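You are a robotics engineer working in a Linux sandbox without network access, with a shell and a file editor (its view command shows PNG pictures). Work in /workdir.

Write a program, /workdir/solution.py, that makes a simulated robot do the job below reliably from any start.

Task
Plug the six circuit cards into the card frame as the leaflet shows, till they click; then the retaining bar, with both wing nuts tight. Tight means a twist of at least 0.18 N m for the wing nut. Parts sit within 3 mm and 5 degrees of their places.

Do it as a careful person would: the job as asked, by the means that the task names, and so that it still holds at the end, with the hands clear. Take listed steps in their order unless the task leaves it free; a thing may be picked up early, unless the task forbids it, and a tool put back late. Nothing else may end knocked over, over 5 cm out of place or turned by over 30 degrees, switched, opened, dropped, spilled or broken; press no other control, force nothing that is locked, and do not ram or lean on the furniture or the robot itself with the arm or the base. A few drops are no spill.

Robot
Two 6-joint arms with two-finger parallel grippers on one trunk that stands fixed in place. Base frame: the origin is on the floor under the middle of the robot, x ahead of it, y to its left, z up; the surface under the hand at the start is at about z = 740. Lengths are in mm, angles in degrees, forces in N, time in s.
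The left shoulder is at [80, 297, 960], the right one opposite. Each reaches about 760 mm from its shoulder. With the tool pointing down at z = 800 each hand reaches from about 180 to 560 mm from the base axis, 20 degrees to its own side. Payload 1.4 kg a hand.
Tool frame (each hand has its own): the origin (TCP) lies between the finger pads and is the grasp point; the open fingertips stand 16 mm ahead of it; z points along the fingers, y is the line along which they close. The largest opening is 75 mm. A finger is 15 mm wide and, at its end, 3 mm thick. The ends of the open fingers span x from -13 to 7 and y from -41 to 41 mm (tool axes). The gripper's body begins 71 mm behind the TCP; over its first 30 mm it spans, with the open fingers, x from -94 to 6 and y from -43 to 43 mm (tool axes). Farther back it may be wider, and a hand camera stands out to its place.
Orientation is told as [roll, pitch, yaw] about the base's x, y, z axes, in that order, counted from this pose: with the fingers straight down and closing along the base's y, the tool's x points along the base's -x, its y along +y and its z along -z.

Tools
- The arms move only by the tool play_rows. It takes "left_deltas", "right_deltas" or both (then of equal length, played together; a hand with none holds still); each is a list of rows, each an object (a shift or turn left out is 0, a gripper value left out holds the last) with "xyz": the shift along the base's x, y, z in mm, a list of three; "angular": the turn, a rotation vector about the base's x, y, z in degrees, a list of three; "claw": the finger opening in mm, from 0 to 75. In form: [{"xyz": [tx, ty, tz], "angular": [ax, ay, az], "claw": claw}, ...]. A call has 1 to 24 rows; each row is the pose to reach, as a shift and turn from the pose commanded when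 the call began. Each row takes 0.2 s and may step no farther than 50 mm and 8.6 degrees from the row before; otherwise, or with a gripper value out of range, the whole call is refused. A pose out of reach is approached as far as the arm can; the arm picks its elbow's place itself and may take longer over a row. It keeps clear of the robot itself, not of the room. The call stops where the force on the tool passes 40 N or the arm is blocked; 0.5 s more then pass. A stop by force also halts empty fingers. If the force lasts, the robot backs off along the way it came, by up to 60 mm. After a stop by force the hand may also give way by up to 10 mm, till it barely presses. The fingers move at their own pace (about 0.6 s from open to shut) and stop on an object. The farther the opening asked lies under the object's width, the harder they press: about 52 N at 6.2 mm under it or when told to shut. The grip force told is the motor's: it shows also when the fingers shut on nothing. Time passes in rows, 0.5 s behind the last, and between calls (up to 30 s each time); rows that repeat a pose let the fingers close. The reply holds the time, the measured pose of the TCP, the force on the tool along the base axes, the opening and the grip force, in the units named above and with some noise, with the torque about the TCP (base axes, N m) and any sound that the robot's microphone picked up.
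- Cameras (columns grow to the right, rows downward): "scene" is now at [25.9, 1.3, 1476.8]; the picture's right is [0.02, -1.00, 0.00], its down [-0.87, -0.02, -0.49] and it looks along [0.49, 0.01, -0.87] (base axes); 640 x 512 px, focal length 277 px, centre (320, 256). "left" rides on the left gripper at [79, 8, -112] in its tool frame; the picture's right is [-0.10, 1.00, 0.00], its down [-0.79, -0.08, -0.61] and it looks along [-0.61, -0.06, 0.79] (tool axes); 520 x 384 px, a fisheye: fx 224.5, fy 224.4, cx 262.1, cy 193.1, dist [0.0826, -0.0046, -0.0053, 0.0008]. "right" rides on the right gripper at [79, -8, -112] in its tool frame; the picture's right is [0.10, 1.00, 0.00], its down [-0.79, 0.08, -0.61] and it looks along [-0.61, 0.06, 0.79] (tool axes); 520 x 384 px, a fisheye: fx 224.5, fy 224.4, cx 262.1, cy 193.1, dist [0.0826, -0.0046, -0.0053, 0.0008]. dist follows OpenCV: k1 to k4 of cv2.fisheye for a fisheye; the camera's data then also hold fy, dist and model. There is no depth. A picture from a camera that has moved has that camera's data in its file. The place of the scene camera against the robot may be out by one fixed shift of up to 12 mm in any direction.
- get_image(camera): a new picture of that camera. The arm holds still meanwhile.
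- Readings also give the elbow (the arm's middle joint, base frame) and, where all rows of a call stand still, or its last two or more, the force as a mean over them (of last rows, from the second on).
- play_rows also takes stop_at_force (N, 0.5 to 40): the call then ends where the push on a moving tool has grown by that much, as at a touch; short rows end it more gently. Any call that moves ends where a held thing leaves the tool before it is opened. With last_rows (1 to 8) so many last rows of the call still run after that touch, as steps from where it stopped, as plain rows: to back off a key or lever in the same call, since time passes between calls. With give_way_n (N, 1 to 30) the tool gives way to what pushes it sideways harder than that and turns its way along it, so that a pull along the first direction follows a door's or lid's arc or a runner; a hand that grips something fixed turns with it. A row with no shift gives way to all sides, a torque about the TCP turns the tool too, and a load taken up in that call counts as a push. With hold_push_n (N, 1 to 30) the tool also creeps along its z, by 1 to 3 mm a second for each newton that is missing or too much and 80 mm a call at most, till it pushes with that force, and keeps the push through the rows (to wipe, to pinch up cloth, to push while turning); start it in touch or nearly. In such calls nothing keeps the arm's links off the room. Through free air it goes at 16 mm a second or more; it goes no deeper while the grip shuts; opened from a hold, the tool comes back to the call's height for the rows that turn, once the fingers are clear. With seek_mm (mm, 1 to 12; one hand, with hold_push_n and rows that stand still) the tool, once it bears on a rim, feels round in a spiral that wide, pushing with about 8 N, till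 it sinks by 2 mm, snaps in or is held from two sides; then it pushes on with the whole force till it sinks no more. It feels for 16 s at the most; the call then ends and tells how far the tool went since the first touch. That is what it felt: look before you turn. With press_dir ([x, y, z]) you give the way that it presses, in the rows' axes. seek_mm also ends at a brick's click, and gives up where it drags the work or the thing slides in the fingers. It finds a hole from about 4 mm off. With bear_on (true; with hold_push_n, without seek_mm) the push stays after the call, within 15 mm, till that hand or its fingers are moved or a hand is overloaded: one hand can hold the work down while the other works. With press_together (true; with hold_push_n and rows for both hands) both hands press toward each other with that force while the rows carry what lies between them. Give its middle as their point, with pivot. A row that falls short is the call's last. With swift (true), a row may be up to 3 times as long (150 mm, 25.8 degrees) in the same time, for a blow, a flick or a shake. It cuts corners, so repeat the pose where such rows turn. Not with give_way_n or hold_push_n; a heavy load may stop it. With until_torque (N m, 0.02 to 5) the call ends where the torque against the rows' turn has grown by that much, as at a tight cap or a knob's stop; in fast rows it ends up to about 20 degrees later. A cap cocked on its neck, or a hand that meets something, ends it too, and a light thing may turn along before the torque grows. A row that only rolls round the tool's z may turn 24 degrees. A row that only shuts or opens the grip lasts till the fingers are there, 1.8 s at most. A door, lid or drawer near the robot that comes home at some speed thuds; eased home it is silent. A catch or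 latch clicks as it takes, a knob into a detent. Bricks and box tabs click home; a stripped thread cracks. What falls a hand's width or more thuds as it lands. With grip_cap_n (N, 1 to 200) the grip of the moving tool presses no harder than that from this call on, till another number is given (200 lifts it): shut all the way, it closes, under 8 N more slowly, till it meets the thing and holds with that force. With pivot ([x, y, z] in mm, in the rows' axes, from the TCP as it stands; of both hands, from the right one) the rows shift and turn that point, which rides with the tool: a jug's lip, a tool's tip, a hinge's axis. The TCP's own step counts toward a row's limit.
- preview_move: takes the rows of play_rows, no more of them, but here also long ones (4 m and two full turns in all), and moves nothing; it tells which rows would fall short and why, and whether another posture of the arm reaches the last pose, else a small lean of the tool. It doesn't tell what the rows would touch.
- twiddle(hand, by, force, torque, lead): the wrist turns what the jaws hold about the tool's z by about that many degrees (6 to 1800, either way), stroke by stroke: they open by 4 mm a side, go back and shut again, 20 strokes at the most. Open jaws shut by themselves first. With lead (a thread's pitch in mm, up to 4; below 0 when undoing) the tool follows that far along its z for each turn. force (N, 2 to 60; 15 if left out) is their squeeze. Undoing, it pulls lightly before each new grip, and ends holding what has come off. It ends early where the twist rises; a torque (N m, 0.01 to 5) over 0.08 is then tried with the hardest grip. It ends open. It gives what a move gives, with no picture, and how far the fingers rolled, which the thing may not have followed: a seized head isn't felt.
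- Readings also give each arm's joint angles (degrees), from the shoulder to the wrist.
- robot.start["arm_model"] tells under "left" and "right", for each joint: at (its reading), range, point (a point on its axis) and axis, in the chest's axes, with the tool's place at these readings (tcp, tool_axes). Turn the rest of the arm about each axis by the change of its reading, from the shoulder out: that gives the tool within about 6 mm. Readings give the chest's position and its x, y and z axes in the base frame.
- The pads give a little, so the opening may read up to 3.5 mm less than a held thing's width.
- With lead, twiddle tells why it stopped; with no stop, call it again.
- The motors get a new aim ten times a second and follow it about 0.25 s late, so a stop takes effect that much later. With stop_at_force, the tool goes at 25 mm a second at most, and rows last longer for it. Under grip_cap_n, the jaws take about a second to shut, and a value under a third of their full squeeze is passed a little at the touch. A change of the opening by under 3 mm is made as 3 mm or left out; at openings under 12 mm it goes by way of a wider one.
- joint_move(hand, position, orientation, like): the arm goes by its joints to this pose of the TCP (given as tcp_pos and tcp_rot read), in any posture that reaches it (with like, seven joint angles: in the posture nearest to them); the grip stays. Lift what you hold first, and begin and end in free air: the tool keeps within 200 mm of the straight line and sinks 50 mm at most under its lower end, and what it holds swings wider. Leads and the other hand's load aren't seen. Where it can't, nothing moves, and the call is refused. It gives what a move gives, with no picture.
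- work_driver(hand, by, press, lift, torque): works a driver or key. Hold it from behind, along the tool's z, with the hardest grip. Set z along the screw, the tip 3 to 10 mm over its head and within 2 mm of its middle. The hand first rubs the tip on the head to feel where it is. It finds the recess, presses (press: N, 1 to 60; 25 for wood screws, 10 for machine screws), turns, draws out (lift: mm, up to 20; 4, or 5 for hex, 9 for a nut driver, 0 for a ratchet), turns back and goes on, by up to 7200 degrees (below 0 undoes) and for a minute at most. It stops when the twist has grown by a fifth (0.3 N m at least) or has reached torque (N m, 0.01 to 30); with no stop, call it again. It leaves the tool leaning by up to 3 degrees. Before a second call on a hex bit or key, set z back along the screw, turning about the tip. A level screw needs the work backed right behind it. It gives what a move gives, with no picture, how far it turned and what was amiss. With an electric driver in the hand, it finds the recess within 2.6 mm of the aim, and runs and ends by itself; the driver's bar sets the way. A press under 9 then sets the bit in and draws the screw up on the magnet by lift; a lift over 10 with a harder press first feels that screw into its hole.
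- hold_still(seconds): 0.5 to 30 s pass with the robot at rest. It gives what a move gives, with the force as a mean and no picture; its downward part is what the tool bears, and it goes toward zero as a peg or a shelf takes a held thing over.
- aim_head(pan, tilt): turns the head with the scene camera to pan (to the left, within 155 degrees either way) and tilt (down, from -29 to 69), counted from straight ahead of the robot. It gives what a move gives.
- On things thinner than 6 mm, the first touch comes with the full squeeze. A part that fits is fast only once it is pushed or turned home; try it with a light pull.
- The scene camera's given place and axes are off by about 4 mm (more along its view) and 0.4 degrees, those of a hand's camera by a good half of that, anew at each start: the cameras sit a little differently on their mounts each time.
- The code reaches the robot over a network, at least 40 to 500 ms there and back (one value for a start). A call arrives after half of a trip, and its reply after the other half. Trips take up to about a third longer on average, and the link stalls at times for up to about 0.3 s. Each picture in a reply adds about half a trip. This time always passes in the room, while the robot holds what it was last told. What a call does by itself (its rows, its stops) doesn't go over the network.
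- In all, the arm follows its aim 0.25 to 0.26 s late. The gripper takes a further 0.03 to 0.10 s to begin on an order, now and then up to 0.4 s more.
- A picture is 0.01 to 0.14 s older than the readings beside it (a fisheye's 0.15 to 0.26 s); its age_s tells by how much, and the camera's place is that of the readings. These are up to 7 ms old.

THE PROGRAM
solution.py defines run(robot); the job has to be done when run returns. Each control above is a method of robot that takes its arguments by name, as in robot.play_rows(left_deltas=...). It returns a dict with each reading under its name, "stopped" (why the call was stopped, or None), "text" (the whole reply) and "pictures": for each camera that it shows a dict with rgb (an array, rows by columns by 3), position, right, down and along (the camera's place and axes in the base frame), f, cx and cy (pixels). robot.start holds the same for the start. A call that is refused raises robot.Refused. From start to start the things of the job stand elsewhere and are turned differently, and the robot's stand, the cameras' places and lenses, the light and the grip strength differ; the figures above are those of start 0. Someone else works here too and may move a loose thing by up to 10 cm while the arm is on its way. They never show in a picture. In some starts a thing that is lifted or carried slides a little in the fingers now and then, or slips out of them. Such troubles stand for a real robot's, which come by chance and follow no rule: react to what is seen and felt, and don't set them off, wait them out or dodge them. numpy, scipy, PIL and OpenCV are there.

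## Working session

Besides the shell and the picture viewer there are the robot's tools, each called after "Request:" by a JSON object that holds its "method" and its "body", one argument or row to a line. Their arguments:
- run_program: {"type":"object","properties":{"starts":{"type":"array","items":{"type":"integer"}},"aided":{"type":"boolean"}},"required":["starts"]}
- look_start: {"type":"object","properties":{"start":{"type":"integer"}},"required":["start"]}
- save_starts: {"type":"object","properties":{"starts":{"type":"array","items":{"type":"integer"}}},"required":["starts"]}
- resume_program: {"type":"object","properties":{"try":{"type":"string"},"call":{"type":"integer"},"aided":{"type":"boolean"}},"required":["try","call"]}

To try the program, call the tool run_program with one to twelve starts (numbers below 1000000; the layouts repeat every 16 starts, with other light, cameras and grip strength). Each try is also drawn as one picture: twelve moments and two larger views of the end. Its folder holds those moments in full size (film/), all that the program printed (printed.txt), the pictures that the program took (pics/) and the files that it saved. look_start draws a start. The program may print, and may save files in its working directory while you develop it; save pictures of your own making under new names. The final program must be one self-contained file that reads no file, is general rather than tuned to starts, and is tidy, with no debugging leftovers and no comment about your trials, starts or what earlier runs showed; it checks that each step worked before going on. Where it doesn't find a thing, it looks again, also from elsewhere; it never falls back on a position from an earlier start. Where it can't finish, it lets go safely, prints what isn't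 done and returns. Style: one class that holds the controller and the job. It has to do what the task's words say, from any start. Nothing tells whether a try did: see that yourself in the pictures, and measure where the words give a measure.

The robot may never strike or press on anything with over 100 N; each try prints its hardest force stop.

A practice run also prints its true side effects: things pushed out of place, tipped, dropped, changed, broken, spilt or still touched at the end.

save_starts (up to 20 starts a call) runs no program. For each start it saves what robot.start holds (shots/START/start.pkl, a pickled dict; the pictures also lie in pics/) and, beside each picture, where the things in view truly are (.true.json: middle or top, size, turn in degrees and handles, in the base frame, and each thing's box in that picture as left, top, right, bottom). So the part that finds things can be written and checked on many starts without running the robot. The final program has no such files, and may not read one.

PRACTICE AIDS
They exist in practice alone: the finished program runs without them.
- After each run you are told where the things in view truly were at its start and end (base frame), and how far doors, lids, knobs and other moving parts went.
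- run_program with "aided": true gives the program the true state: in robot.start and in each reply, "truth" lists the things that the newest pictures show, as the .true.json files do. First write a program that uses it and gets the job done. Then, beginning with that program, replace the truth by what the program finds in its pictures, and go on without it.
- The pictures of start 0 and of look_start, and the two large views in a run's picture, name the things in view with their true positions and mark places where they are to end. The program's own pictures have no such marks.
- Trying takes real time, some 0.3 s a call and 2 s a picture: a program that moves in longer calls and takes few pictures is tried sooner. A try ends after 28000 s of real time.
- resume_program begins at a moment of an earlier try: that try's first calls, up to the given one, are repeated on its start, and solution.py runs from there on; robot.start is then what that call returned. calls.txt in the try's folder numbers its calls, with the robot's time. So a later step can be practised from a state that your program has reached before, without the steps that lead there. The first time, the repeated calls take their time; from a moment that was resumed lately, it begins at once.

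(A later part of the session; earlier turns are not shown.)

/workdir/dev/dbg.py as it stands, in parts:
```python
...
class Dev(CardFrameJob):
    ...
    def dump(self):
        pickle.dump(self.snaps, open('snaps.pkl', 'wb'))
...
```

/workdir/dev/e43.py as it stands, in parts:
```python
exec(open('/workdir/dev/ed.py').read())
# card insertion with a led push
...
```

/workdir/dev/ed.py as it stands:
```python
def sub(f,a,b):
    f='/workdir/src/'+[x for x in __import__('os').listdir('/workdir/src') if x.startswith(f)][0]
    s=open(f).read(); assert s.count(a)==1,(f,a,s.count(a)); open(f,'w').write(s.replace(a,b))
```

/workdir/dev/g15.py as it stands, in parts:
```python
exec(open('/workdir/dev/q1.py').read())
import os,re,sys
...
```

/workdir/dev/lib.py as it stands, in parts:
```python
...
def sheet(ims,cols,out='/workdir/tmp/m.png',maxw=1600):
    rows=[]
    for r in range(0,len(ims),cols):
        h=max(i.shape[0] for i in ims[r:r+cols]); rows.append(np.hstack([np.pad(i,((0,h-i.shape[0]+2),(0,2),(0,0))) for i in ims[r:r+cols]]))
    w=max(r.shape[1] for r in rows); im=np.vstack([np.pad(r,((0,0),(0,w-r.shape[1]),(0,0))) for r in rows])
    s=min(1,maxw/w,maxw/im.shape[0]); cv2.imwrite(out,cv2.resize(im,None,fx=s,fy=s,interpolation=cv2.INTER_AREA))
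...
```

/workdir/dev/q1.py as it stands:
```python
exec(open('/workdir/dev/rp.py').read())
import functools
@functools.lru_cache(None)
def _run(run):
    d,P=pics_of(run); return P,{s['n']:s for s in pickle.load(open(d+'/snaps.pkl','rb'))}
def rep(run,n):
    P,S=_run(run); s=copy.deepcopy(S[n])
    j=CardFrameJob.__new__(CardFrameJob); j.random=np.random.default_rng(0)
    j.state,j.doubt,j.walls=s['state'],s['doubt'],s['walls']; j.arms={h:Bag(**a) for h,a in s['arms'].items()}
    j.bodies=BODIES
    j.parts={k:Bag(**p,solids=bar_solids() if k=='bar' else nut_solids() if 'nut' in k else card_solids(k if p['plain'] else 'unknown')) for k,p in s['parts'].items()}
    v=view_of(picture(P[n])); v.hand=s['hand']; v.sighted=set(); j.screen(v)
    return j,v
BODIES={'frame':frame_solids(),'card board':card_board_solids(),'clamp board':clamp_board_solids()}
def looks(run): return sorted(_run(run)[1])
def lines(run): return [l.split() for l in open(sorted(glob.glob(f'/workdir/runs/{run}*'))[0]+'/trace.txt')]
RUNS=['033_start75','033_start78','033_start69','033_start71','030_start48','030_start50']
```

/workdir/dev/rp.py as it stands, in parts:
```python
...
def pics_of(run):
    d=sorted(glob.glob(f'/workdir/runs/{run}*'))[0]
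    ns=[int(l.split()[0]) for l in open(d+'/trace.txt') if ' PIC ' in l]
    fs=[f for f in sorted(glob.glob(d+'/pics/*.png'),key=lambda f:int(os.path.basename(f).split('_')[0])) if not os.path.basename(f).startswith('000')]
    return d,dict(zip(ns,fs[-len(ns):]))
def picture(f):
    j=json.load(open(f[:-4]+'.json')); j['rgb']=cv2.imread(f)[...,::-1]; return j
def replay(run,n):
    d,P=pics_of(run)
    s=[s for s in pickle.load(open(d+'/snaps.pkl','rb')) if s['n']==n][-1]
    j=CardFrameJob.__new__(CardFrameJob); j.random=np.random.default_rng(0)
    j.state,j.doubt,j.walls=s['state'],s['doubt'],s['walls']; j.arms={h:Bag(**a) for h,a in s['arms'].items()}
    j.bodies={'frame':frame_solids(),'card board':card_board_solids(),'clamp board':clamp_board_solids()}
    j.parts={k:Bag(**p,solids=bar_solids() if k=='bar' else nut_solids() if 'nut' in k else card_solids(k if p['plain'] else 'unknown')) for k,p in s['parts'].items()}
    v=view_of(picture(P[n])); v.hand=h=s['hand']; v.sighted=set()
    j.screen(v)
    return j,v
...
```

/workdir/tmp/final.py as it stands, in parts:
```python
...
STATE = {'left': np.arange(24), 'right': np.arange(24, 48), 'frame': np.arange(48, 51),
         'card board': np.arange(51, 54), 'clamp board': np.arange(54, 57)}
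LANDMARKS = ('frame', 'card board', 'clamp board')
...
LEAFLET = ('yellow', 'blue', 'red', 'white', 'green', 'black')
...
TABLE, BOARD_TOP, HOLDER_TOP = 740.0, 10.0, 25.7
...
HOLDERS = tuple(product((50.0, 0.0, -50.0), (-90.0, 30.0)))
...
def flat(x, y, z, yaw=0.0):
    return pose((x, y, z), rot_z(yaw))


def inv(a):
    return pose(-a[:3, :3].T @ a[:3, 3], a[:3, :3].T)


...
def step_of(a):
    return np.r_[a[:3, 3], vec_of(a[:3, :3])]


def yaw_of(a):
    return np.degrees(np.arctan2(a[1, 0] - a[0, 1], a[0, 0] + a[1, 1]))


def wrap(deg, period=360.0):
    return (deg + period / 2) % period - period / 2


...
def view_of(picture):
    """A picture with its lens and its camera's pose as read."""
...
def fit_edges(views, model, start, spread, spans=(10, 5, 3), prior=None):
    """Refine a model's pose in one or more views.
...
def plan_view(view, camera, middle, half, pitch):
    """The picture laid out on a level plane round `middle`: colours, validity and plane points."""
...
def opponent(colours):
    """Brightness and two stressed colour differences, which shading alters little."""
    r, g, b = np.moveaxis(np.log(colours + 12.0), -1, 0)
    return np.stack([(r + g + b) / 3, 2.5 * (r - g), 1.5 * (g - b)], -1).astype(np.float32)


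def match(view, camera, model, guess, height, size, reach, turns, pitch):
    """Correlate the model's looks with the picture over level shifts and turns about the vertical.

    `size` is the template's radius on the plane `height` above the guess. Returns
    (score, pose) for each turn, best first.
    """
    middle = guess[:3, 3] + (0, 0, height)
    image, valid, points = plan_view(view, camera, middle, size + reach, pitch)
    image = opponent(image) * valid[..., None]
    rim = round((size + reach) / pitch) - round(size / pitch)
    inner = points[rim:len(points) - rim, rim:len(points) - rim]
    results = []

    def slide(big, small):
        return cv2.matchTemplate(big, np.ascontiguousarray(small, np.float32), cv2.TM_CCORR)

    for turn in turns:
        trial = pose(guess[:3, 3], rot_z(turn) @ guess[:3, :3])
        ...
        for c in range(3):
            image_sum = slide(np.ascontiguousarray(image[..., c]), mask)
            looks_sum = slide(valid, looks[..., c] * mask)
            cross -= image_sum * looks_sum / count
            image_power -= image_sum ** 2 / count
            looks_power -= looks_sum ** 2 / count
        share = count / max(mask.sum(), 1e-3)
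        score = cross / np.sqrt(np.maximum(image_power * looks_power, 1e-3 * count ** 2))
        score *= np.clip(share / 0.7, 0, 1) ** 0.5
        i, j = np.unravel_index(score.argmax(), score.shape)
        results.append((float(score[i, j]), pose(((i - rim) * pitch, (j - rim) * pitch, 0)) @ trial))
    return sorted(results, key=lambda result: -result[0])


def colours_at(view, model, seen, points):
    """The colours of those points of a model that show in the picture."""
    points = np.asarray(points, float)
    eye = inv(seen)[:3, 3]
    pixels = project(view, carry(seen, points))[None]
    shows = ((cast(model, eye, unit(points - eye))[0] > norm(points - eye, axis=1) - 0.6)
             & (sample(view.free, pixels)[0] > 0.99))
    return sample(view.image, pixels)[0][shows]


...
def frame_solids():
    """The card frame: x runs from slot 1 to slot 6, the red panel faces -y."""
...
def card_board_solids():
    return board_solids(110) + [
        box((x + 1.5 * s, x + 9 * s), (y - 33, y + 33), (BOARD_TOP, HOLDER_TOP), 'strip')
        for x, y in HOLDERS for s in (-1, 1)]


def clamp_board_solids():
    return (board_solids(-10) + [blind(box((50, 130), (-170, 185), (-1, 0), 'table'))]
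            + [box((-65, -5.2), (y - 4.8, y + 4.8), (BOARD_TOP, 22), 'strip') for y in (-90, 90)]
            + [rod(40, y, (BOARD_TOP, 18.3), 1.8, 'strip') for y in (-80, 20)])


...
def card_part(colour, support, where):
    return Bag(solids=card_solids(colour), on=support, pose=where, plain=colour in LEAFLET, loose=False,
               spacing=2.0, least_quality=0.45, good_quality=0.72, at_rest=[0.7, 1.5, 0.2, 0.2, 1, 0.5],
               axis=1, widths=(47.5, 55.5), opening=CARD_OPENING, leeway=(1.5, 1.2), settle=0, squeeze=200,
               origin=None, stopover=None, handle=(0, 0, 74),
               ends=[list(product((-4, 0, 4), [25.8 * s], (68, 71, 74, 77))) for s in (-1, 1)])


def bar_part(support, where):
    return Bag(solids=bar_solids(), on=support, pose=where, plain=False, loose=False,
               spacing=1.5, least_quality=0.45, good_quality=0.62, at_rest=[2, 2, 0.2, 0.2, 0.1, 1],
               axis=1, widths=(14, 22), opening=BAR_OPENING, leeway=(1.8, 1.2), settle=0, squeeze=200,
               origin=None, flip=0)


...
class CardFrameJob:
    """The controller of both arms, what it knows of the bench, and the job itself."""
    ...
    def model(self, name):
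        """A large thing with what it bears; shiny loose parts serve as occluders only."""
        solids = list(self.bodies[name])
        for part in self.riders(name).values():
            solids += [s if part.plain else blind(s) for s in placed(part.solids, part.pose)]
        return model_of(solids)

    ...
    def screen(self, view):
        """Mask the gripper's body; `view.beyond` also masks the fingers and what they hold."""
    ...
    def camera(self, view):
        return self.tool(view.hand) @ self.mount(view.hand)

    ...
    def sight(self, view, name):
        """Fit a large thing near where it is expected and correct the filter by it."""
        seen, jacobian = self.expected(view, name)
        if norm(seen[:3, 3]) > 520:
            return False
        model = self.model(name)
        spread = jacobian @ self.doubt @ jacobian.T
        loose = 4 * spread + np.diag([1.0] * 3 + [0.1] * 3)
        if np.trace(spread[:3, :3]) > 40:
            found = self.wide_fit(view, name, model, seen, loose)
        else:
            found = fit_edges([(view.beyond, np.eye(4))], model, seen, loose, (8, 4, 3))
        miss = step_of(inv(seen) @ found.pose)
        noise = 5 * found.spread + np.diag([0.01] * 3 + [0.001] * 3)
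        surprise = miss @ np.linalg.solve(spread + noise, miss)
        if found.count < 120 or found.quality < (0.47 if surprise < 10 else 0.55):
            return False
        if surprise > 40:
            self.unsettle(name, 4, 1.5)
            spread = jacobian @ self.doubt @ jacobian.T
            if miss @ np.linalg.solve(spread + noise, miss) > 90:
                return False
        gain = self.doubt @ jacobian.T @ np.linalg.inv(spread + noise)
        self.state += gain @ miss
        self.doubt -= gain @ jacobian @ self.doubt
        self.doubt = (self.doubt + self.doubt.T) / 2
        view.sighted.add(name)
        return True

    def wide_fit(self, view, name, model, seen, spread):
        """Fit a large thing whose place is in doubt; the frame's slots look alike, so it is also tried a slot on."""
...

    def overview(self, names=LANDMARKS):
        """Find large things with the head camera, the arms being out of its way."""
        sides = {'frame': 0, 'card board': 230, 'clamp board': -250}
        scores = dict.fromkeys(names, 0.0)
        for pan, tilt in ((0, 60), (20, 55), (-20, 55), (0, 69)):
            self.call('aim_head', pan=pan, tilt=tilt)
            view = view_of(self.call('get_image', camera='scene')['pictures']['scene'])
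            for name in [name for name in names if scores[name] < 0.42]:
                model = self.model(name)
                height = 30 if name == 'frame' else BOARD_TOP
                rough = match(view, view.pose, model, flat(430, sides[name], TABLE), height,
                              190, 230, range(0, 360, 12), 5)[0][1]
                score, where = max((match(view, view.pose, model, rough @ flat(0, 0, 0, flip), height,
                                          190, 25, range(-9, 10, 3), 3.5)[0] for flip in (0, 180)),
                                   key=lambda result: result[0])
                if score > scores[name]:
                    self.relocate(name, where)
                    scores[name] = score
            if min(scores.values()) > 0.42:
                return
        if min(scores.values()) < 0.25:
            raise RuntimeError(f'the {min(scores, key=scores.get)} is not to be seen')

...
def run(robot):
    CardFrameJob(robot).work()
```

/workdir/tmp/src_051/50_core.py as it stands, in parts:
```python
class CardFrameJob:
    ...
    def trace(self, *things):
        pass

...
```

```bash
cd /workdir && cat > dev/h1.py <<'EOF'
exec(open('/workdir/dev/rp.py').read())
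import re
from multiprocessing import Pool
cv2.setNumThreads(1)
L={0:((412,32,-55),(391,292),(395,-247)),1:((443,101,168),(437,314),(415,-202)),2:((442,33,-131),(491,278),(476,-236)),3:((495,-63,-50),(489,185),(493,-324)),4:((402,-33,83),(501,224),(477,-276)),5:((304,74,-33),(316,318),(348,-161)),6:((395,10,162),(386,239),(370,-316)),7:((462,-70,97),(493,181),(491,-321)),8:((426,61,148),(443,308),(425,-208)),9:((452,140,-175),(497,323),(490,-170)),10:((392,-31,-115),(423,236),(424,-284)),11:((527,-30,-9),(532,170),(521,-316)),12:((365,-87,-23),(382,156),(394,-337)),13:((469,80,-27),(497,307),(471,-207)),14:((469,-125,-9),(476,101),(479,-345)),15:((427,31,-70),(434,292),(448,-249))}
def firsts():
    out={}
    for d in sorted(glob.glob('/workdir/runs/0[3-9]*')):
        if os.path.exists(d+'/trace.txt') and 'overview' in ''.join(open(d+'/trace.txt').readlines()[:4]):
            f=sorted(glob.glob(d+'/pics/*_scene.png'))
            if len(f)>1: out[int(d.split('start')[1])]=f[1]
    return out
def job():
    j=CardFrameJob.__new__(CardFrameJob)
    j.bodies={'frame':frame_solids(),'card board':card_board_solids(),'clamp board':clamp_board_solids()}
    j.parts = {colour: card_part('unknown', 'card board', flat(*holder, BOARD_TOP)) for colour, holder in zip(LEAFLET, HOLDERS)}
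    j.parts['bar'] = bar_part('clamp board', flat(-35, 0, 22, 90))
    return j
def right(start,name,w):
    t=L[start%16][LANDMARKS.index(name)]
    dy=wrap(2*(yaw_of(w)-t[2]))/2 if name=='frame' else wrap(yaw_of(w)+90)
    return norm(w[:2,3]-t[:2])<30 and abs(dy)<13
EOF
cat > dev/h2.py <<'EOF'
exec(open('/workdir/dev/h1.py').read())
def one(a):
    start,f=a; j=job(); view=view_of(picture(f)); out={}
    sides = {'frame': 0, 'card board': 230, 'clamp board': -250}
    for name in LANDMARKS[1:]:
        t0=time.time(); model=j.model(name); height = 30 if name == 'frame' else BOARD_TOP
        R=match(view, view.pose, model, flat(430, sides[name], TABLE), height,190, 230, range(0, 360, 12), 5)
        C=[]
        for s,w in R:
            if all(norm(w[:2,3]-c[1][:2,3])>40 or abs(wrap(yaw_of(w)-yaw_of(c[1])))>20 for c in C): C.append((s,w))
        rows=[]
        for s,w in C[:6]:
            s2,w2=match(view, view.pose, model, w, height,190, 25, range(-9, 10, 3), 3.5)[0]
            fit=fit_edges([(view,inv(view.pose))],model,w2,[6,6,3,0.5,0.5,3],(4,3,2))
            rows.append((s,s2,fit.quality,fit.count,right(start,name,w2),w2))
        out[name]=rows
    return start,out,time.time()-t0
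F=firsts(); print(len(F))
with Pool(2) as p: R=p.map(one,sorted(F.items()))
pickle.dump(R,open('/workdir/tmp/ov.pkl','wb'))
for name in LANDMARKS[1:]:
    print(name)
    for k,lab in ((lambda r:r[1],'corr'),(lambda r:r[2],'edge'),(lambda r:r[1]+r[2],'sum')):
        M=[]
        for start,o,t in R:
            g=[k(r) for r in o[name] if r[4]]; b=[k(r) for r in o[name] if not r[4]]
            M.append((round(max(g or [0])-max(b or [0]),2),start,round(max(g or [0]),2)))
        print(lab,sorted(M)[:10],'median',np.median([m[0] for m in M]))
print(R[0][2])
EOF
time python3 dev/h2.py
```

```text
88
card board
corr [(0.01, 211, 0.34), (0.02, 176, 0.51), (0.02, 198, 0.47), (0.03, 6, 0.47), (0.03, 112, 0.53), (0.03, 171, 0.36), (0.04, 16, 0.53), (0.04, 124, 0.51), (0.04, 128, 0.55), (0.04, 190, 0.44)] median 0.09
edge [(np.float64(0.01), 149, np.float64(0.67)), (np.float64(0.02), 69, np.float64(0.63)), (np.float64(0.02), 133, np.float64(0.7)), (np.float64(0.03), 5, np.float64(0.64)), (np.float64(0.03), 101, np.float64(0.61)), (np.float64(0.03), 181, np.float64(0.62)), (np.float64(0.04), 117, np.float64(0.6)), (np.float64(0.05), 165, np.float64(0.66)), (np.float64(0.07), 93, np.float64(0.82)), (np.float64(0.08), 109, np.float64(0.77))] median 0.12
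sum [(np.float64(0.1), 5, np.float64(1.15)), (np.float64(0.11), 69, np.float64(1.19)), (np.float64(0.12), 149, np.float64(1.23)), (np.float64(0.12), 211, np.float64(1.15)), (np.float64(0.14), 101, np.float64(1.17)), (np.float64(0.15), 171, np.float64(1.15)), (np.float64(0.15), 181, np.float64(1.19)), (np.float64(0.16), 109, np.float64(1.32)), (np.float64(0.16), 112, np.float64(1.29)), (np.float64(0.16), 117, np.float64(1.15))] median 0.2
clamp board
corr [(-0.47, 211, 0), (0.09, 81, 0.47), (0.09, 190, 0.5), (0.09, 209, 0.48), (0.1, 110, 0.49), (0.11, 126, 0.48), (0.12, 78, 0.46), (0.13, 187, 0.53), (0.13, 206, 0.46), (0.14, 69, 0.59)] median 0.24
edge [(np.float64(-0.34), 211, 0), (np.float64(0.24), 81, np.float64(0.65)), (np.float64(0.25), 209, np.float64(0.58)), (np.float64(0.26), 88, np.float64(0.83)), (np.float64(0.27), 123, np.float64(0.81)), (np.float64(0.29), 109, np.float64(0.82)), (np.float64(0.29), 155, np.float64(0.83)), (np.float64(0.3), 96, np.float64(0.83)), (np.float64(0.3), 112, np.float64(0.81)), (np.float64(0.3), 133, np.float64(0.82))] median 0.4
sum [(np.float64(-0.81), 211, 0), (np.float64(0.36), 81, np.float64(1.12)), (np.float64(0.38), 209, np.float64(1.06)), (np.float64(0.45), 112, np.float64(1.5)), (np.float64(0.49), 117, np.float64(1.4)), (np.float64(0.5), 88, np.float64(1.61)), (np.float64(0.5), 96, np.float64(1.61)), (np.float64(0.5), 109, np.float64(1.49)), (np.float64(0.5), 123, np.float64(1.41)), (np.float64(0.5), 155, np.float64(1.39))] median 0.73
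0.8743507862091064
real	2m29.945s
user	4m56.759s
sys	0m0.342s
```

```bash
cd /workdir && cat > dev/h3.py <<'EOF'
exec(open('/workdir/dev/h1.py').read())
F=firsts(); ims=[]
for start in (211,81,209,190,110,126,171,176):
    j=job(); view=view_of(picture(F[start])); t=L[start%16][2]; model=j.model('clamp board')
    s,w=match(view, view.pose, model, flat(*t,TABLE,-90), 10,190, 25, range(-9, 10, 3), 3.5)[0]
    fit=fit_edges([(view,inv(view.pose))],model,w,[6,6,3,0.5,0.5,3],(4,3,2))
    print(start,s,fit.quality,fit.count,w[:2,3],yaw_of(w))
    im,val,pts=plan_view(view,view.pose,np.array([450,-20,750.]),520,2.5)
    ims.append(im.clip(0,255).astype(np.uint8)[::-1,::-1,::-1][100:-100].copy())
sheet(ims,3)
EOF
python3 dev/h3.py
```

```text
211 0.1922302395105362 0.8078595954622407 655 [ 489.5 -334.5] -96.0
81 0.467624694108963 0.5650557371458972 661 [ 436. -202.] -90.0
209 0.48225098848342896 0.5611699956093054 661 [ 436. -195.] -90.0
190 0.5009673237800598 0.803323817103923 650 [ 475.5 -341.5] -96.0
110 0.49432995915412903 0.8231794542973143 655 [ 486. -345.] -96.0
126 0.47875168919563293 0.825392418527549 653 [ 493.  -348.5] -96.0
171 0.5621384978294373 0.8215647955597841 653 [ 531.5 -312.5] -84.0
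176 0.8205583095550537 0.8069462600837258 659 [ 395. -254.] -93.0
```

View /workdir/tmp/m.png

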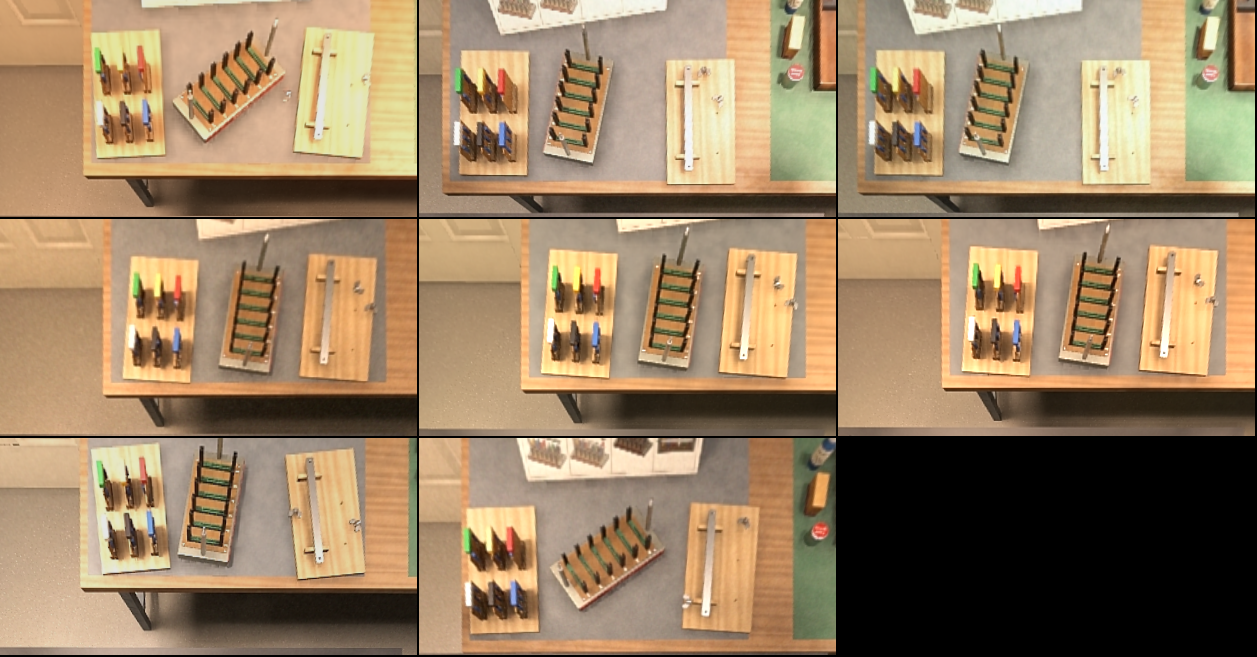

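```bash
cd /workdir && cp -r src tmp/src_052a && cat > tmp/e1.py <<'EOF'
exec(open('/workdir/dev/ed.py').read())
sub('20','''def match(view, camera, model, guess, height, size, reach, turns, pitch):
    """Correlate the model's looks with the picture over level shifts and turns about the vertical.

    `size` is the template's radius on the plane `height` above the guess. Returns
    (score, pose) for each turn, best first.
    """
    middle = guess[:3, 3] + (0, 0, height)
    image, valid, points = plan_view(view, camera, middle, size + reach, pitch)
    image = opponent(image) * valid[..., None]
''','''def grain(colours, valid):
    """The direction of the edge at each pixel, as a doubled angle; faint edges count less."""
    down, across = np.gradient(np.log(cv2.GaussianBlur(colours, (0, 0), GB) + 15), axis=(0, 1))
    doubled = ((across + 1j * down) ** 2).sum(2)
    doubled *= cv2.erode(valid, np.ones((3, 3))) / (np.abs(doubled) + GT ** 2)
    return np.dstack([doubled.real, doubled.imag]).astype(np.float32)


GB, GT, GW = 0.8, 0.05, 1.0
def match(view, camera, model, guess, height, size, reach, turns, pitch):
    """Correlate the model's colours and edges with the picture over level shifts and turns about the vertical.

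    `size` is the template's radius on the plane `height` above the guess. Returns
    (score, pose) for each turn, best first.
    """
    middle = guess[:3, 3] + (0, 0, height)
    image, valid, points = plan_view(view, camera, middle, size + reach, pitch)
    image, edges = opponent(image) * valid[..., None], grain(image, valid)
''')
sub('20','''        score *= np.clip(share / 0.7, 0, 1) ** 0.5
''','''        lines = grain(colour.reshape(inner.shape), np.float32(mask > 0))
        score = (1 - GW / 2) * score + GW / 2 * slide(edges, lines) / (slide(valid, norm(lines, axis=2)) + 5)
        score *= np.clip(share / 0.7, 0, 1) ** 0.5
''')
EOF
python3 tmp/e1.py && cat > dev/h4.py <<'EOF'
exec(open('/workdir/dev/h1.py').read())
def burn(p,gain):
    p=dict(p); p['rgb']=np.clip(p['rgb']*np.array(gain),0,255); return p
def one(a):
    global GB,GT,GW
    start,f,gain,(GB,GT,GW,step,pitch)=a; j=job(); view=view_of(burn(picture(f),gain)); out={}
    sides = {'frame': 0, 'card board': 230, 'clamp board': -250}
    for name in LANDMARKS:
        model=j.model(name); height = 30 if name == 'frame' else BOARD_TOP
        R=match(view, view.pose, model, flat(430, sides[name], TABLE), height,190, 230, range(0, 360, step), pitch)
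        t=L[start%16][LANDMARKS.index(name)]
        near=lambda w: norm(w[:2,3]-t[:2])<35 and abs(wrap(2*(yaw_of(w)-(t[2] if name=='frame' else 90)))/2)<25
        g=[s for s,w in R if near(w)]; b=[s for s,w in R if not near(w)]
        s2,w2=max((match(view, view.pose, model, R[0][1] @ flat(0, 0, 0, flip), height,190, 25, range(-9, 10, 3), 3.5)[0] for flip in (0, 180)),key=lambda r:r[0])
        out[name]=(round(max(g or [0])-max(b or [0]),2),start,round(s2,2),right(start,name,w2))
    return out
F=firsts(); hard=[211,81,209,190,110,126,171,176,198,112,124,128,149,69,133,181,187,206,131,122]
for par in eval(sys.argv[1]):
  for gain in eval(sys.argv[2]):
    t0=time.time()
    with Pool(2) as p: R=p.map(one,[(s,F[s],gain,par) for s in (hard if len(sys.argv)<4 else F)])
    print(par,gain,'%.0fs'%(time.time()-t0))
    for name in LANDMARKS:
        M=sorted(r[name] for r in R); print('  ',name,[m[:2] for m in M[:4]],'med',np.median([m[0] for m in M]),'low',sorted(m[2] for m in M if m[3])[:3],'wrong',[m[1:3] for m in M if not m[3]])
EOF
python3 dev/h4.py "[(0.8,0.05,0,12,5),(0.8,0.05,1,12,5),(0.8,0.05,1,6,5),(0.8,0.05,2,6,5)]" "[1,1.4]"
```

```text
(0.8, 0.05, 0, 12, 5) 1 39s
   frame [(0.34, 198), (0.35, 176), (0.38, 122), (0.38, 128)] med 0.42 low [0.71, 0.73, 0.74] wrong []
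   card board [(0.0, 211), (0.01, 112), (0.01, 124), (0.01, 176)] med 0.06 low [0.34, 0.36, 0.43] wrong []
   clamp board [(-0.17, 211), (0.06, 81), (0.06, 209), (0.11, 190)] med 0.15000000000000002 low [0.46, 0.47, 0.48] wrong [(211, 0.47)]
(0.8, 0.05, 0, 12, 5) 1.4 39s
   frame [(0.2, 211), (0.31, 128), (0.34, 133), (0.34, 176)] med 0.4 low [0.49, 0.67, 0.67] wrong []
   card board [(-0.07, 128), (-0.02, 112), (-0.02, 124), (-0.02, 171)] med 0.02 low [0.29, 0.32, 0.34] wrong [(128, 0.38), (112, 0.47), (124, 0.4), (171, 0.43), (176, 0.46), (198, 0.42)]
   clamp board [(-0.46, 211), (-0.42, 81), (-0.41, 128), (-0.41, 209)] med -0.039999999999999994 low [0.42, 0.43, 0.44] wrong [(211, 0.47), (81, 0.41), (128, 0.4), (209, 0.39), (122, 0.39), (171, 0.39), (187, 0.39), (133, 0.38), (112, 0.32), (206, 0.42)]
(0.8, 0.05, 1, 12, 5) 1 38s
   frame [(0.28, 133), (0.28, 149), (0.32, 128), (0.32, 198)] med 0.365 low [0.66, 0.67, 0.67] wrong []
   card board [(0.04, 211), (0.05, 69), (0.06, 112), (0.06, 131)] med 0.07500000000000001 low [0.41, 0.42, 0.47] wrong []
   clamp board [(0.06, 211), (0.1, 209), (0.11, 81), (0.19, 122)] med 0.29 low [0.36, 0.51, 0.52] wrong []
(0.8, 0.05, 1, 12, 5) 1.4 38s
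   frame [(0.26, 133), (0.27, 149), (0.28, 128), (0.3, 211)] med 0.355 low [0.54, 0.62, 0.63] wrong []
   card board [(0.02, 128), (0.02, 131), (0.02, 176), (0.03, 69)] med 0.05 low [0.35, 0.35, 0.36] wrong []
   clamp board [(-0.32, 211), (-0.31, 81), (-0.3, 209), (-0.25, 128)] med 0.16499999999999998 low [0.31, 0.34, 0.35] wrong [(211, 0.34), (81, 0.3), (209, 0.29), (128, 0.25), (122, 0.28), (133, 0.27)]
(0.8, 0.05, 1, 6, 5) 1 59s
   frame [(0.28, 133), (0.28, 149), (0.34, 69), (0.36, 181)] med 0.4 low [0.66, 0.67, 0.67] wrong []
   card board [(0.04, 211), (0.06, 131), (0.06, 171), (0.08, 187)] med 0.1 low [0.41, 0.42, 0.47] wrong []
   clamp board [(0.06, 211), (0.22, 149), (0.23, 81), (0.23, 209)] med 0.29 low [0.36, 0.5, 0.51] wrong []
(0.8, 0.05, 1, 6, 5) 1.4 59s
   frame [(0.26, 133), (0.27, 149), (0.3, 211), (0.35, 69)] med 0.38 low [0.54, 0.62, 0.63] wrong []
   card board [(0.03, 131), (0.05, 128), (0.05, 171), (0.05, 176)] med 0.07 low [0.35, 0.36, 0.36] wrong []
   clamp board [(-0.32, 211), (-0.3, 209), (-0.25, 128), (-0.15, 81)] med 0.16499999999999998 low [0.31, 0.34, 0.35] wrong [(211, 0.34), (209, 0.29), (128, 0.25), (81, 0.3), (122, 0.28), (133, 0.27)]
(0.8, 0.05, 2, 6, 5) 1 62s
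   frame [(0.11, 69), (0.14, 187), (0.17, 133), (0.17, 181)] med 0.275 low [0.58, 0.61, 0.61] wrong []
   card board [(0.05, 211), (0.06, 131), (0.06, 181), (0.07, 206)] med 0.11 low [0.48, 0.5, 0.5] wrong []
   clamp board [(0.15, 171), (0.15, 187), (0.15, 211), (0.18, 190)] med 0.22 low [0.52, 0.54, 0.54] wrong []
(0.8, 0.05, 2, 6, 5) 1.4 60s
   frame [(0.12, 69), (0.12, 149), (0.16, 187), (0.18, 181)] med 0.28 low [0.59, 0.59, 0.6] wrong []
   card board [(0.01, 211), (0.02, 131), (0.04, 171), (0.07, 69)] med 0.1 low [0.39, 0.41, 0.44] wrong []
   clamp board [(-0.03, 211), (-0.0, 209), (0.04, 81), (0.04, 171)] med 0.135 low [0.39, 0.44, 0.45] wrong [(211, 0.31), (209, 0.28)]
```

```bash
cd /workdir && cat > tmp/e1.py <<'EOF'
exec(open('/workdir/dev/ed.py').read())
sub('20','''def colours_at(''','''def best_place(view, model, guess, height):
    """Where on the bench a picture shows a large thing, and how surely (0 to 1)."""
    rivals, results = [], []
    for _, where in match(view, view.pose, model, guess, height, 190, 230, range(0, 360, 6), 5):
        if all(norm(step_of(inv(where) @ other)) > 30 for other in rivals):
            rivals.append(where)
    for rough in rivals[:5]:
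        score, where = match(view, view.pose, model, rough, height, 190, 25, range(-4, 5, 2), 3.5)[0]
        found = fit_edges([(view, inv(view.pose))], model, where, [6, 6, 3, 0.5, 0.5, 3], (4, 3, 2))
        results.append(((score + found.quality) / 2, where))
    global ALL; ALL = results  # TMP
    return max(results, key=lambda result: result[0])


def colours_at(''')
EOF
python3 tmp/e1.py && cat > dev/h4.py <<'EOF'
exec(open('/workdir/dev/h1.py').read())
def burn(p,gain):
    p=dict(p); p['rgb']=np.clip(p['rgb']*np.array(gain),0,255); return p
def one(a):
    global GB,GT,GW
    start,f,gain,(GB,GT,GW)=a; j=job(); view=view_of(burn(picture(f),gain)); out={}
    sides = {'frame': 0, 'card board': 230, 'clamp board': -250}
    for name in LANDMARKS:
        model=j.model(name); height = 30 if name == 'frame' else BOARD_TOP
        s2,w2=best_place(view,model,flat(430, sides[name], TABLE),height)
        g=[s for s,w in ALL if right(start,name,w)]; b=[s for s,w in ALL if not right(start,name,w)]
        out[name]=(round(float(max(g or [0])-max(b or [0])),2),start,round(float(s2),2),right(start,name,w2),round(float(max(b or [0])),2))
    return out
F=firsts(); hard=[211,81,209,190,110,126,171,176,198,112,124,128,149,69,133,181,187,206,131,122]
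for par in eval(sys.argv[1]):
  for gain in eval(sys.argv[2]):
    t0=time.time()
    with Pool(2) as p: R=p.map(one,[(s,F[s],gain,par) for s in (hard if len(sys.argv)<4 else F)])
    print(par,gain,'%.0fs'%(time.time()-t0))
    for name in LANDMARKS:
        M=sorted(r[name] for r in R); print('  ',name,[m[:2] for m in M[:4]],'med',np.median([m[0] for m in M]),'low',sorted(m[2] for m in M if m[3])[:3],'false',max(m[4] for m in M),'wrong',[m[1:3] for m in M if not m[3]])
EOF
python3 dev/h4.py "[(0.8,0.05,1.5),(0.8,0.03,1.5),(0.6,0.05,1.5)]" "[1,1.4]"
```

```text
(0.8, 0.05, 1.5) 1 83s
   frame [(0.21, 112), (0.23, 176), (0.25, 128), (0.28, 122)] med 0.425 low [0.71, 0.72, 0.73] false 0.53 wrong []
   card board [(0.04, 69), (0.04, 149), (0.06, 181), (0.07, 133)] med 0.12 low [0.57, 0.58, 0.59] false 0.58 wrong []
   clamp board [(0.15, 211), (0.18, 69), (0.18, 133), (0.18, 149)] med 0.2 low [0.63, 0.67, 0.67] false 0.54 wrong []
(0.8, 0.05, 1.5) 1.4 92s
   frame [(0.2, 112), (0.22, 176), (0.24, 128), (0.27, 122)] med 0.395 low [0.7, 0.71, 0.71] false 0.54 wrong []
   card board [(0.03, 69), (0.03, 149), (0.05, 181), (0.06, 131)] med 0.1 low [0.52, 0.54, 0.55] false 0.57 wrong []
   clamp board [(0.14, 211), (0.15, 187), (0.17, 190), (0.18, 69)] med 0.215 low [0.47, 0.47, 0.51] false 0.53 wrong []
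(0.8, 0.03, 1.5) 1 93s
   frame [(0.23, 176), (0.25, 128), (0.26, 112), (0.28, 122)] med 0.375 low [0.73, 0.74, 0.74] false 0.52 wrong []
   card board [(0.05, 69), (0.05, 149), (0.07, 133), (0.07, 181)] med 0.12 low [0.58, 0.58, 0.6] false 0.58 wrong []
   clamp board [(0.15, 211), (0.17, 69), (0.18, 133), (0.18, 149)] med 0.195 low [0.65, 0.69, 0.69] false 0.56 wrong []
(0.8, 0.03, 1.5) 1.4 89s
   frame [(0.22, 176), (0.24, 81), (0.24, 128), (0.27, 112)] med 0.395 low [0.71, 0.72, 0.73] false 0.52 wrong []
   card board [(0.04, 69), (0.04, 149), (0.06, 133), (0.06, 181)] med 0.11 low [0.54, 0.56, 0.57] false 0.58 wrong []
   clamp board [(0.13, 133), (0.15, 171), (0.15, 187), (0.17, 69)] med 0.18 low [0.5, 0.5, 0.53] false 0.55 wrong []
(0.6, 0.05, 1.5) 1 85s
   frame [(0.22, 112), (0.23, 176), (0.27, 128), (0.28, 122)] med 0.39 low [0.7, 0.71, 0.72] false 0.52 wrong []
   card board [(0.04, 69), (0.04, 149), (0.06, 181), (0.07, 133)] med 0.12 low [0.58, 0.58, 0.59] false 0.58 wrong []
   clamp board [(0.15, 211), (0.18, 69), (0.18, 206), (0.19, 110)] med 0.2 low [0.63, 0.67, 0.68] false 0.54 wrong []
(0.6, 0.05, 1.5) 1.4 82s
   frame [(0.22, 112), (0.23, 128), (0.23, 176), (0.27, 122)] med 0.375 low [0.69, 0.7, 0.7] false 0.51 wrong []
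   card board [(0.04, 69), (0.04, 149), (0.05, 181), (0.06, 131)] med 0.1 low [0.52, 0.55, 0.56] false 0.57 wrong []
   clamp board [(0.14, 187), (0.15, 211), (0.17, 190), (0.18, 110)] med 0.21000000000000002 low [0.47, 0.49, 0.52] false 0.53 wrong []
```

```bash
cd /workdir && grep -n "match(" src/*.py; cat > dev/h5.py <<'EOF'
exec(open('/workdir/dev/q1.py').read())
from multiprocessing import Pool
cv2.setNumThreads(1)
import re
GB,GT=0.7,0.04
def one(run):
    global GW
    P,S=_run(run); rng=np.random.default_rng(int(run[-3:])); out=[]
    good={n:[] for n in LANDMARKS}
    for l in open('/workdir/runs/'+run+'/trace.txt'):
        m=re.match(r'(\d+) \S+ sight (.*?) q([\d.]+) n(\d+)',l)
        if m and float(m[3])>0.6 and int(m[4])>300 and int(m[1]) in S: good[m[2]].append(int(m[1]))
    for name in LANDMARKS:
        if not good[name]: continue
        for n in {good[name][0],good[name][len(good[name])//2]}:
            j,v=rep(run,n); model=j.model(name); ref=inv(j.camera(v))@j.where(name)
            ref0=fit_edges([(v.beyond,np.eye(4))],model,ref,[5]*3+[1]*3,(8,4,3))
            if ref0.quality<0.6:
                j.state=S[min([k for k in S if k>n] or [n])]['state'].copy(); ref=inv(j.camera(v))@j.where(name)
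                ref0=fit_edges([(v.beyond,np.eye(4))],model,ref,[5]*3+[1]*3,(8,4,3))
                if ref0.quality<0.6: continue
            a=rng.uniform(0,6.28); j.state[STATE[name]]+=(25*np.cos(a),25*np.sin(a),rng.uniform(-3,3))
            for gain in (1,1.5):
                p=picture(P[n]); p['rgb']=np.clip(p['rgb']*float(gain),0,255)
                v=view_of(p); v.hand=S[n]['hand']; j.screen(v)
                for GW in (0,1,1.5):
                    seen=inv(j.camera(v))@j.where(name)
                    f=j.wide_fit(v,name,model,seen,np.diag([900.]*2+[100,9,9,36]))
                    out.append((run,n,name,gain,GW,norm((inv(ref0.pose)@f.pose)[:2,3])<4,f.quality))
    return out
runs=[os.path.basename(d) for d in sorted(glob.glob('/workdir/runs/049_*')+glob.glob('/workdir/runs/051_*'))]
with Pool(2) as p: R=sum(p.map(one,runs),[])
for name in LANDMARKS:
    for gain in (1,1.5):
        for gw in (0,1,1.5):
            r=[x for x in R if x[2:5]==(name,gain,gw)]
            print(name,gain,gw,sum(x[5] for x in r),len(r),[(x[0][-3:],x[1],round(float(x[6]),2)) for x in r if not x[5]][:6])
EOF
time python3 dev/h5.py
```

```text
src/20_vision.py:281:def match(view, camera, model, guess, height, size, reach, turns, pitch):
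src/20_vision.py:325:    for _, where in match(view, view.pose, model, guess, height, 190, 230, range(0, 360, 6), 5):
src/20_vision.py:329:        score, where = match(view, view.pose, model, rough, height, 190, 25, range(-4, 5, 2), 3.5)[0]
src/50_core.py:217:        best = match(view.beyond, camera, model, self.where(name), 25, 160, reach, turns, 3.0)[0]
src/60_survey.py:13:                rough = match(view, view.pose, model, flat(430, sides[name], TABLE), height,
src/60_survey.py:15:                score, where = max((match(view, view.pose, model, rough @ flat(0, 0, 0, flip), height,
frame 1 0 41 48 [('178', 288, 0.32), ('180', 306, 0.59), ('183', 272, 0.53), ('185', 7, 0.81), ('191', 214, 0.23), ('193', 226, 0.14)]
frame 1 1 42 48 [('178', 288, 0.28), ('185', 7, 0.81), ('191', 214, 0.23), ('193', 226, 0.14), ('198', 254, 0.33), ('201', 229, 0.23)]
frame 1 1.5 42 48 [('178', 288, 0.28), ('185', 7, 0.81), ('191', 214, 0.26), ('193', 226, 0.14), ('198', 254, 0.33), ('201', 229, 0.23)]
frame 1.5 0 40 48 [('178', 288, 0.31), ('180', 306, 0.59), ('183', 272, 0.51), ('185', 518, 0.65), ('185', 7, 0.79), ('191', 214, 0.24)]
frame 1.5 1 41 48 [('178', 288, 0.28), ('185', 518, 0.65), ('185', 7, 0.79), ('191', 214, 0.24), ('193', 226, 0.17), ('198', 254, 0.34)]
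frame 1.5 1.5 41 48 [('178', 288, 0.26), ('185', 518, 0.65), ('185', 7, 0.79), ('191', 214, 0.25), ('193', 226, 0.17), ('198', 254, 0.34)]
card board 1 0 45 48 [('180', 155, 0.27), ('183', 158, 0.34), ('199', 161, 0.44)]
card board 1 1 46 48 [('180', 155, 0.28), ('183', 158, 0.34)]
card board 1 1.5 47 48 [('183', 158, 0.34)]
card board 1.5 0 41 48 [('179', 168, 0.38), ('180', 155, 0.23), ('183', 158, 0.32), ('193', 223, 0.43), ('195', 184, 0.31), ('199', 161, 0.43)]
card board 1.5 1 44 48 [('180', 155, 0.28), ('183', 158, 0.32), ('199', 161, 0.43), ('209', 7, 0.63)]
card board 1.5 1.5 46 48 [('183', 158, 0.32), ('209', 7, 0.63)]
clamp board 1 0 43 46 [('187', 262, 0.23), ('202', 226, 0.52), ('206', 300, 0.05)]
clamp board 1 1 46 46 []
clamp board 1 1.5 46 46 []
clamp board 1.5 0 39 46 [('177', 93, 0.57), ('188', 210, 0.33), ('193', 49, 0.58), ('202', 226, 0.46), ('206', 12, 0.36), ('209', 156, 0.13)]
clamp board 1.5 1 46 46 []
clamp board 1.5 1.5 46 46 []
real	2m47.472s
user	5m30.964s
sys	0m0.761s
```

```bash
cd /workdir && cat > tmp/e1.py <<'EOF'
exec(open('/workdir/dev/ed.py').read())
sub('20','(0, 0), GB) + 15)','(0, 0), 0.7) + 15)')
sub('20','GT ** 2','0.04 ** 2')
sub('20','GB, GT, GW = 0.8, 0.05, 1.0\n','')
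sub('20','(1 - GW / 2) * score + GW / 2 *','0.25 * score + 0.75 *')
sub('60','''                model = self.model(name)
                height = 30 if name == 'frame' else BOARD_TOP
                rough = match(view, view.pose, model, flat(430, sides[name], TABLE), height,
                              190, 230, range(0, 360, 12), 5)[0][1]
                score, where = max((match(view, view.pose, model, rough @ flat(0, 0, 0, flip), height,
                                          190, 25, range(-9, 10, 3), 3.5)[0] for flip in (0, 180)),
                                   key=lambda result: result[0])
''','''                score, where = best_place(view, self.model(name), flat(430, sides[name], TABLE),
                                          30 if name == 'frame' else BOARD_TOP)
''')
sub('60','if scores[name] < 0.42]','if scores[name] < 0.6]')
sub('60','> 0.42:','>= 0.6:')
sub('60','< 0.25:','< 0.35:')
EOF
python3 tmp/e1.py; sed -i 's/    global GB,GT,GW/    pass/' dev/h4.py; timeout 570 python3 dev/h4.py "[(0,0,0)]" "[1]" all
```

```text
(0, 0, 0) 1 369s
   frame [(0.18, 4), (0.19, 135), (0.19, 199), (0.2, 71)] med 0.35 low [0.71, 0.71, 0.71] false 0.56 wrong []
   card board [(0.04, 69), (0.04, 149), (0.06, 5), (0.06, 101)] med 0.11 low [0.56, 0.57, 0.57] false 0.63 wrong []
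   clamp board [(0.15, 211), (0.17, 69), (0.18, 5), (0.18, 78)] med 0.235 low [0.64, 0.68, 0.69] false 0.55 wrong []
```

```bash
cd /workdir && grep -n "TIGHT\|LOST\|SETBACK\|STOPPED\|twid\|screw\|stroke" runs/051_start201/trace.txt | sed -n 1,90p | cut -c1-170; for d in runs/051*; do echo $d $(grep -c MOVE $d/trace.txt); done
```

```text
472:198 406s STOPPED stopped in row 1 (right hand): the held thing left the tool; the commanded pose is now the measured one
475:201 410s LOST LookupError('the first wing nut is not between the fingers')
756:395 822s TIGHT 2224.41 0.36
1073:591 1230s STOPPED stopped in row 2 (left hand): the held thing left the tool; the commanded pose is now the measured one
1105:610 1260s STOPPED stopped in row 2 (left hand): the held thing left the tool; the commanded pose is now the measured one
1139:631 1291s STOPPED stopped in row 4 (left hand): the held thing left the tool; the commanded pose is now the measured one
1183:656 1326s TIGHT 2766.36 0.38
runs/051_start193 4
runs/051_start195 6
runs/051_start196 6
runs/051_start198 5
runs/051_start199 5
runs/051_start200 4
runs/051_start201 5
runs/051_start202 5
runs/051_start205 6
runs/051_start206 5
runs/051_start209 4
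runs/051_start211 0
```

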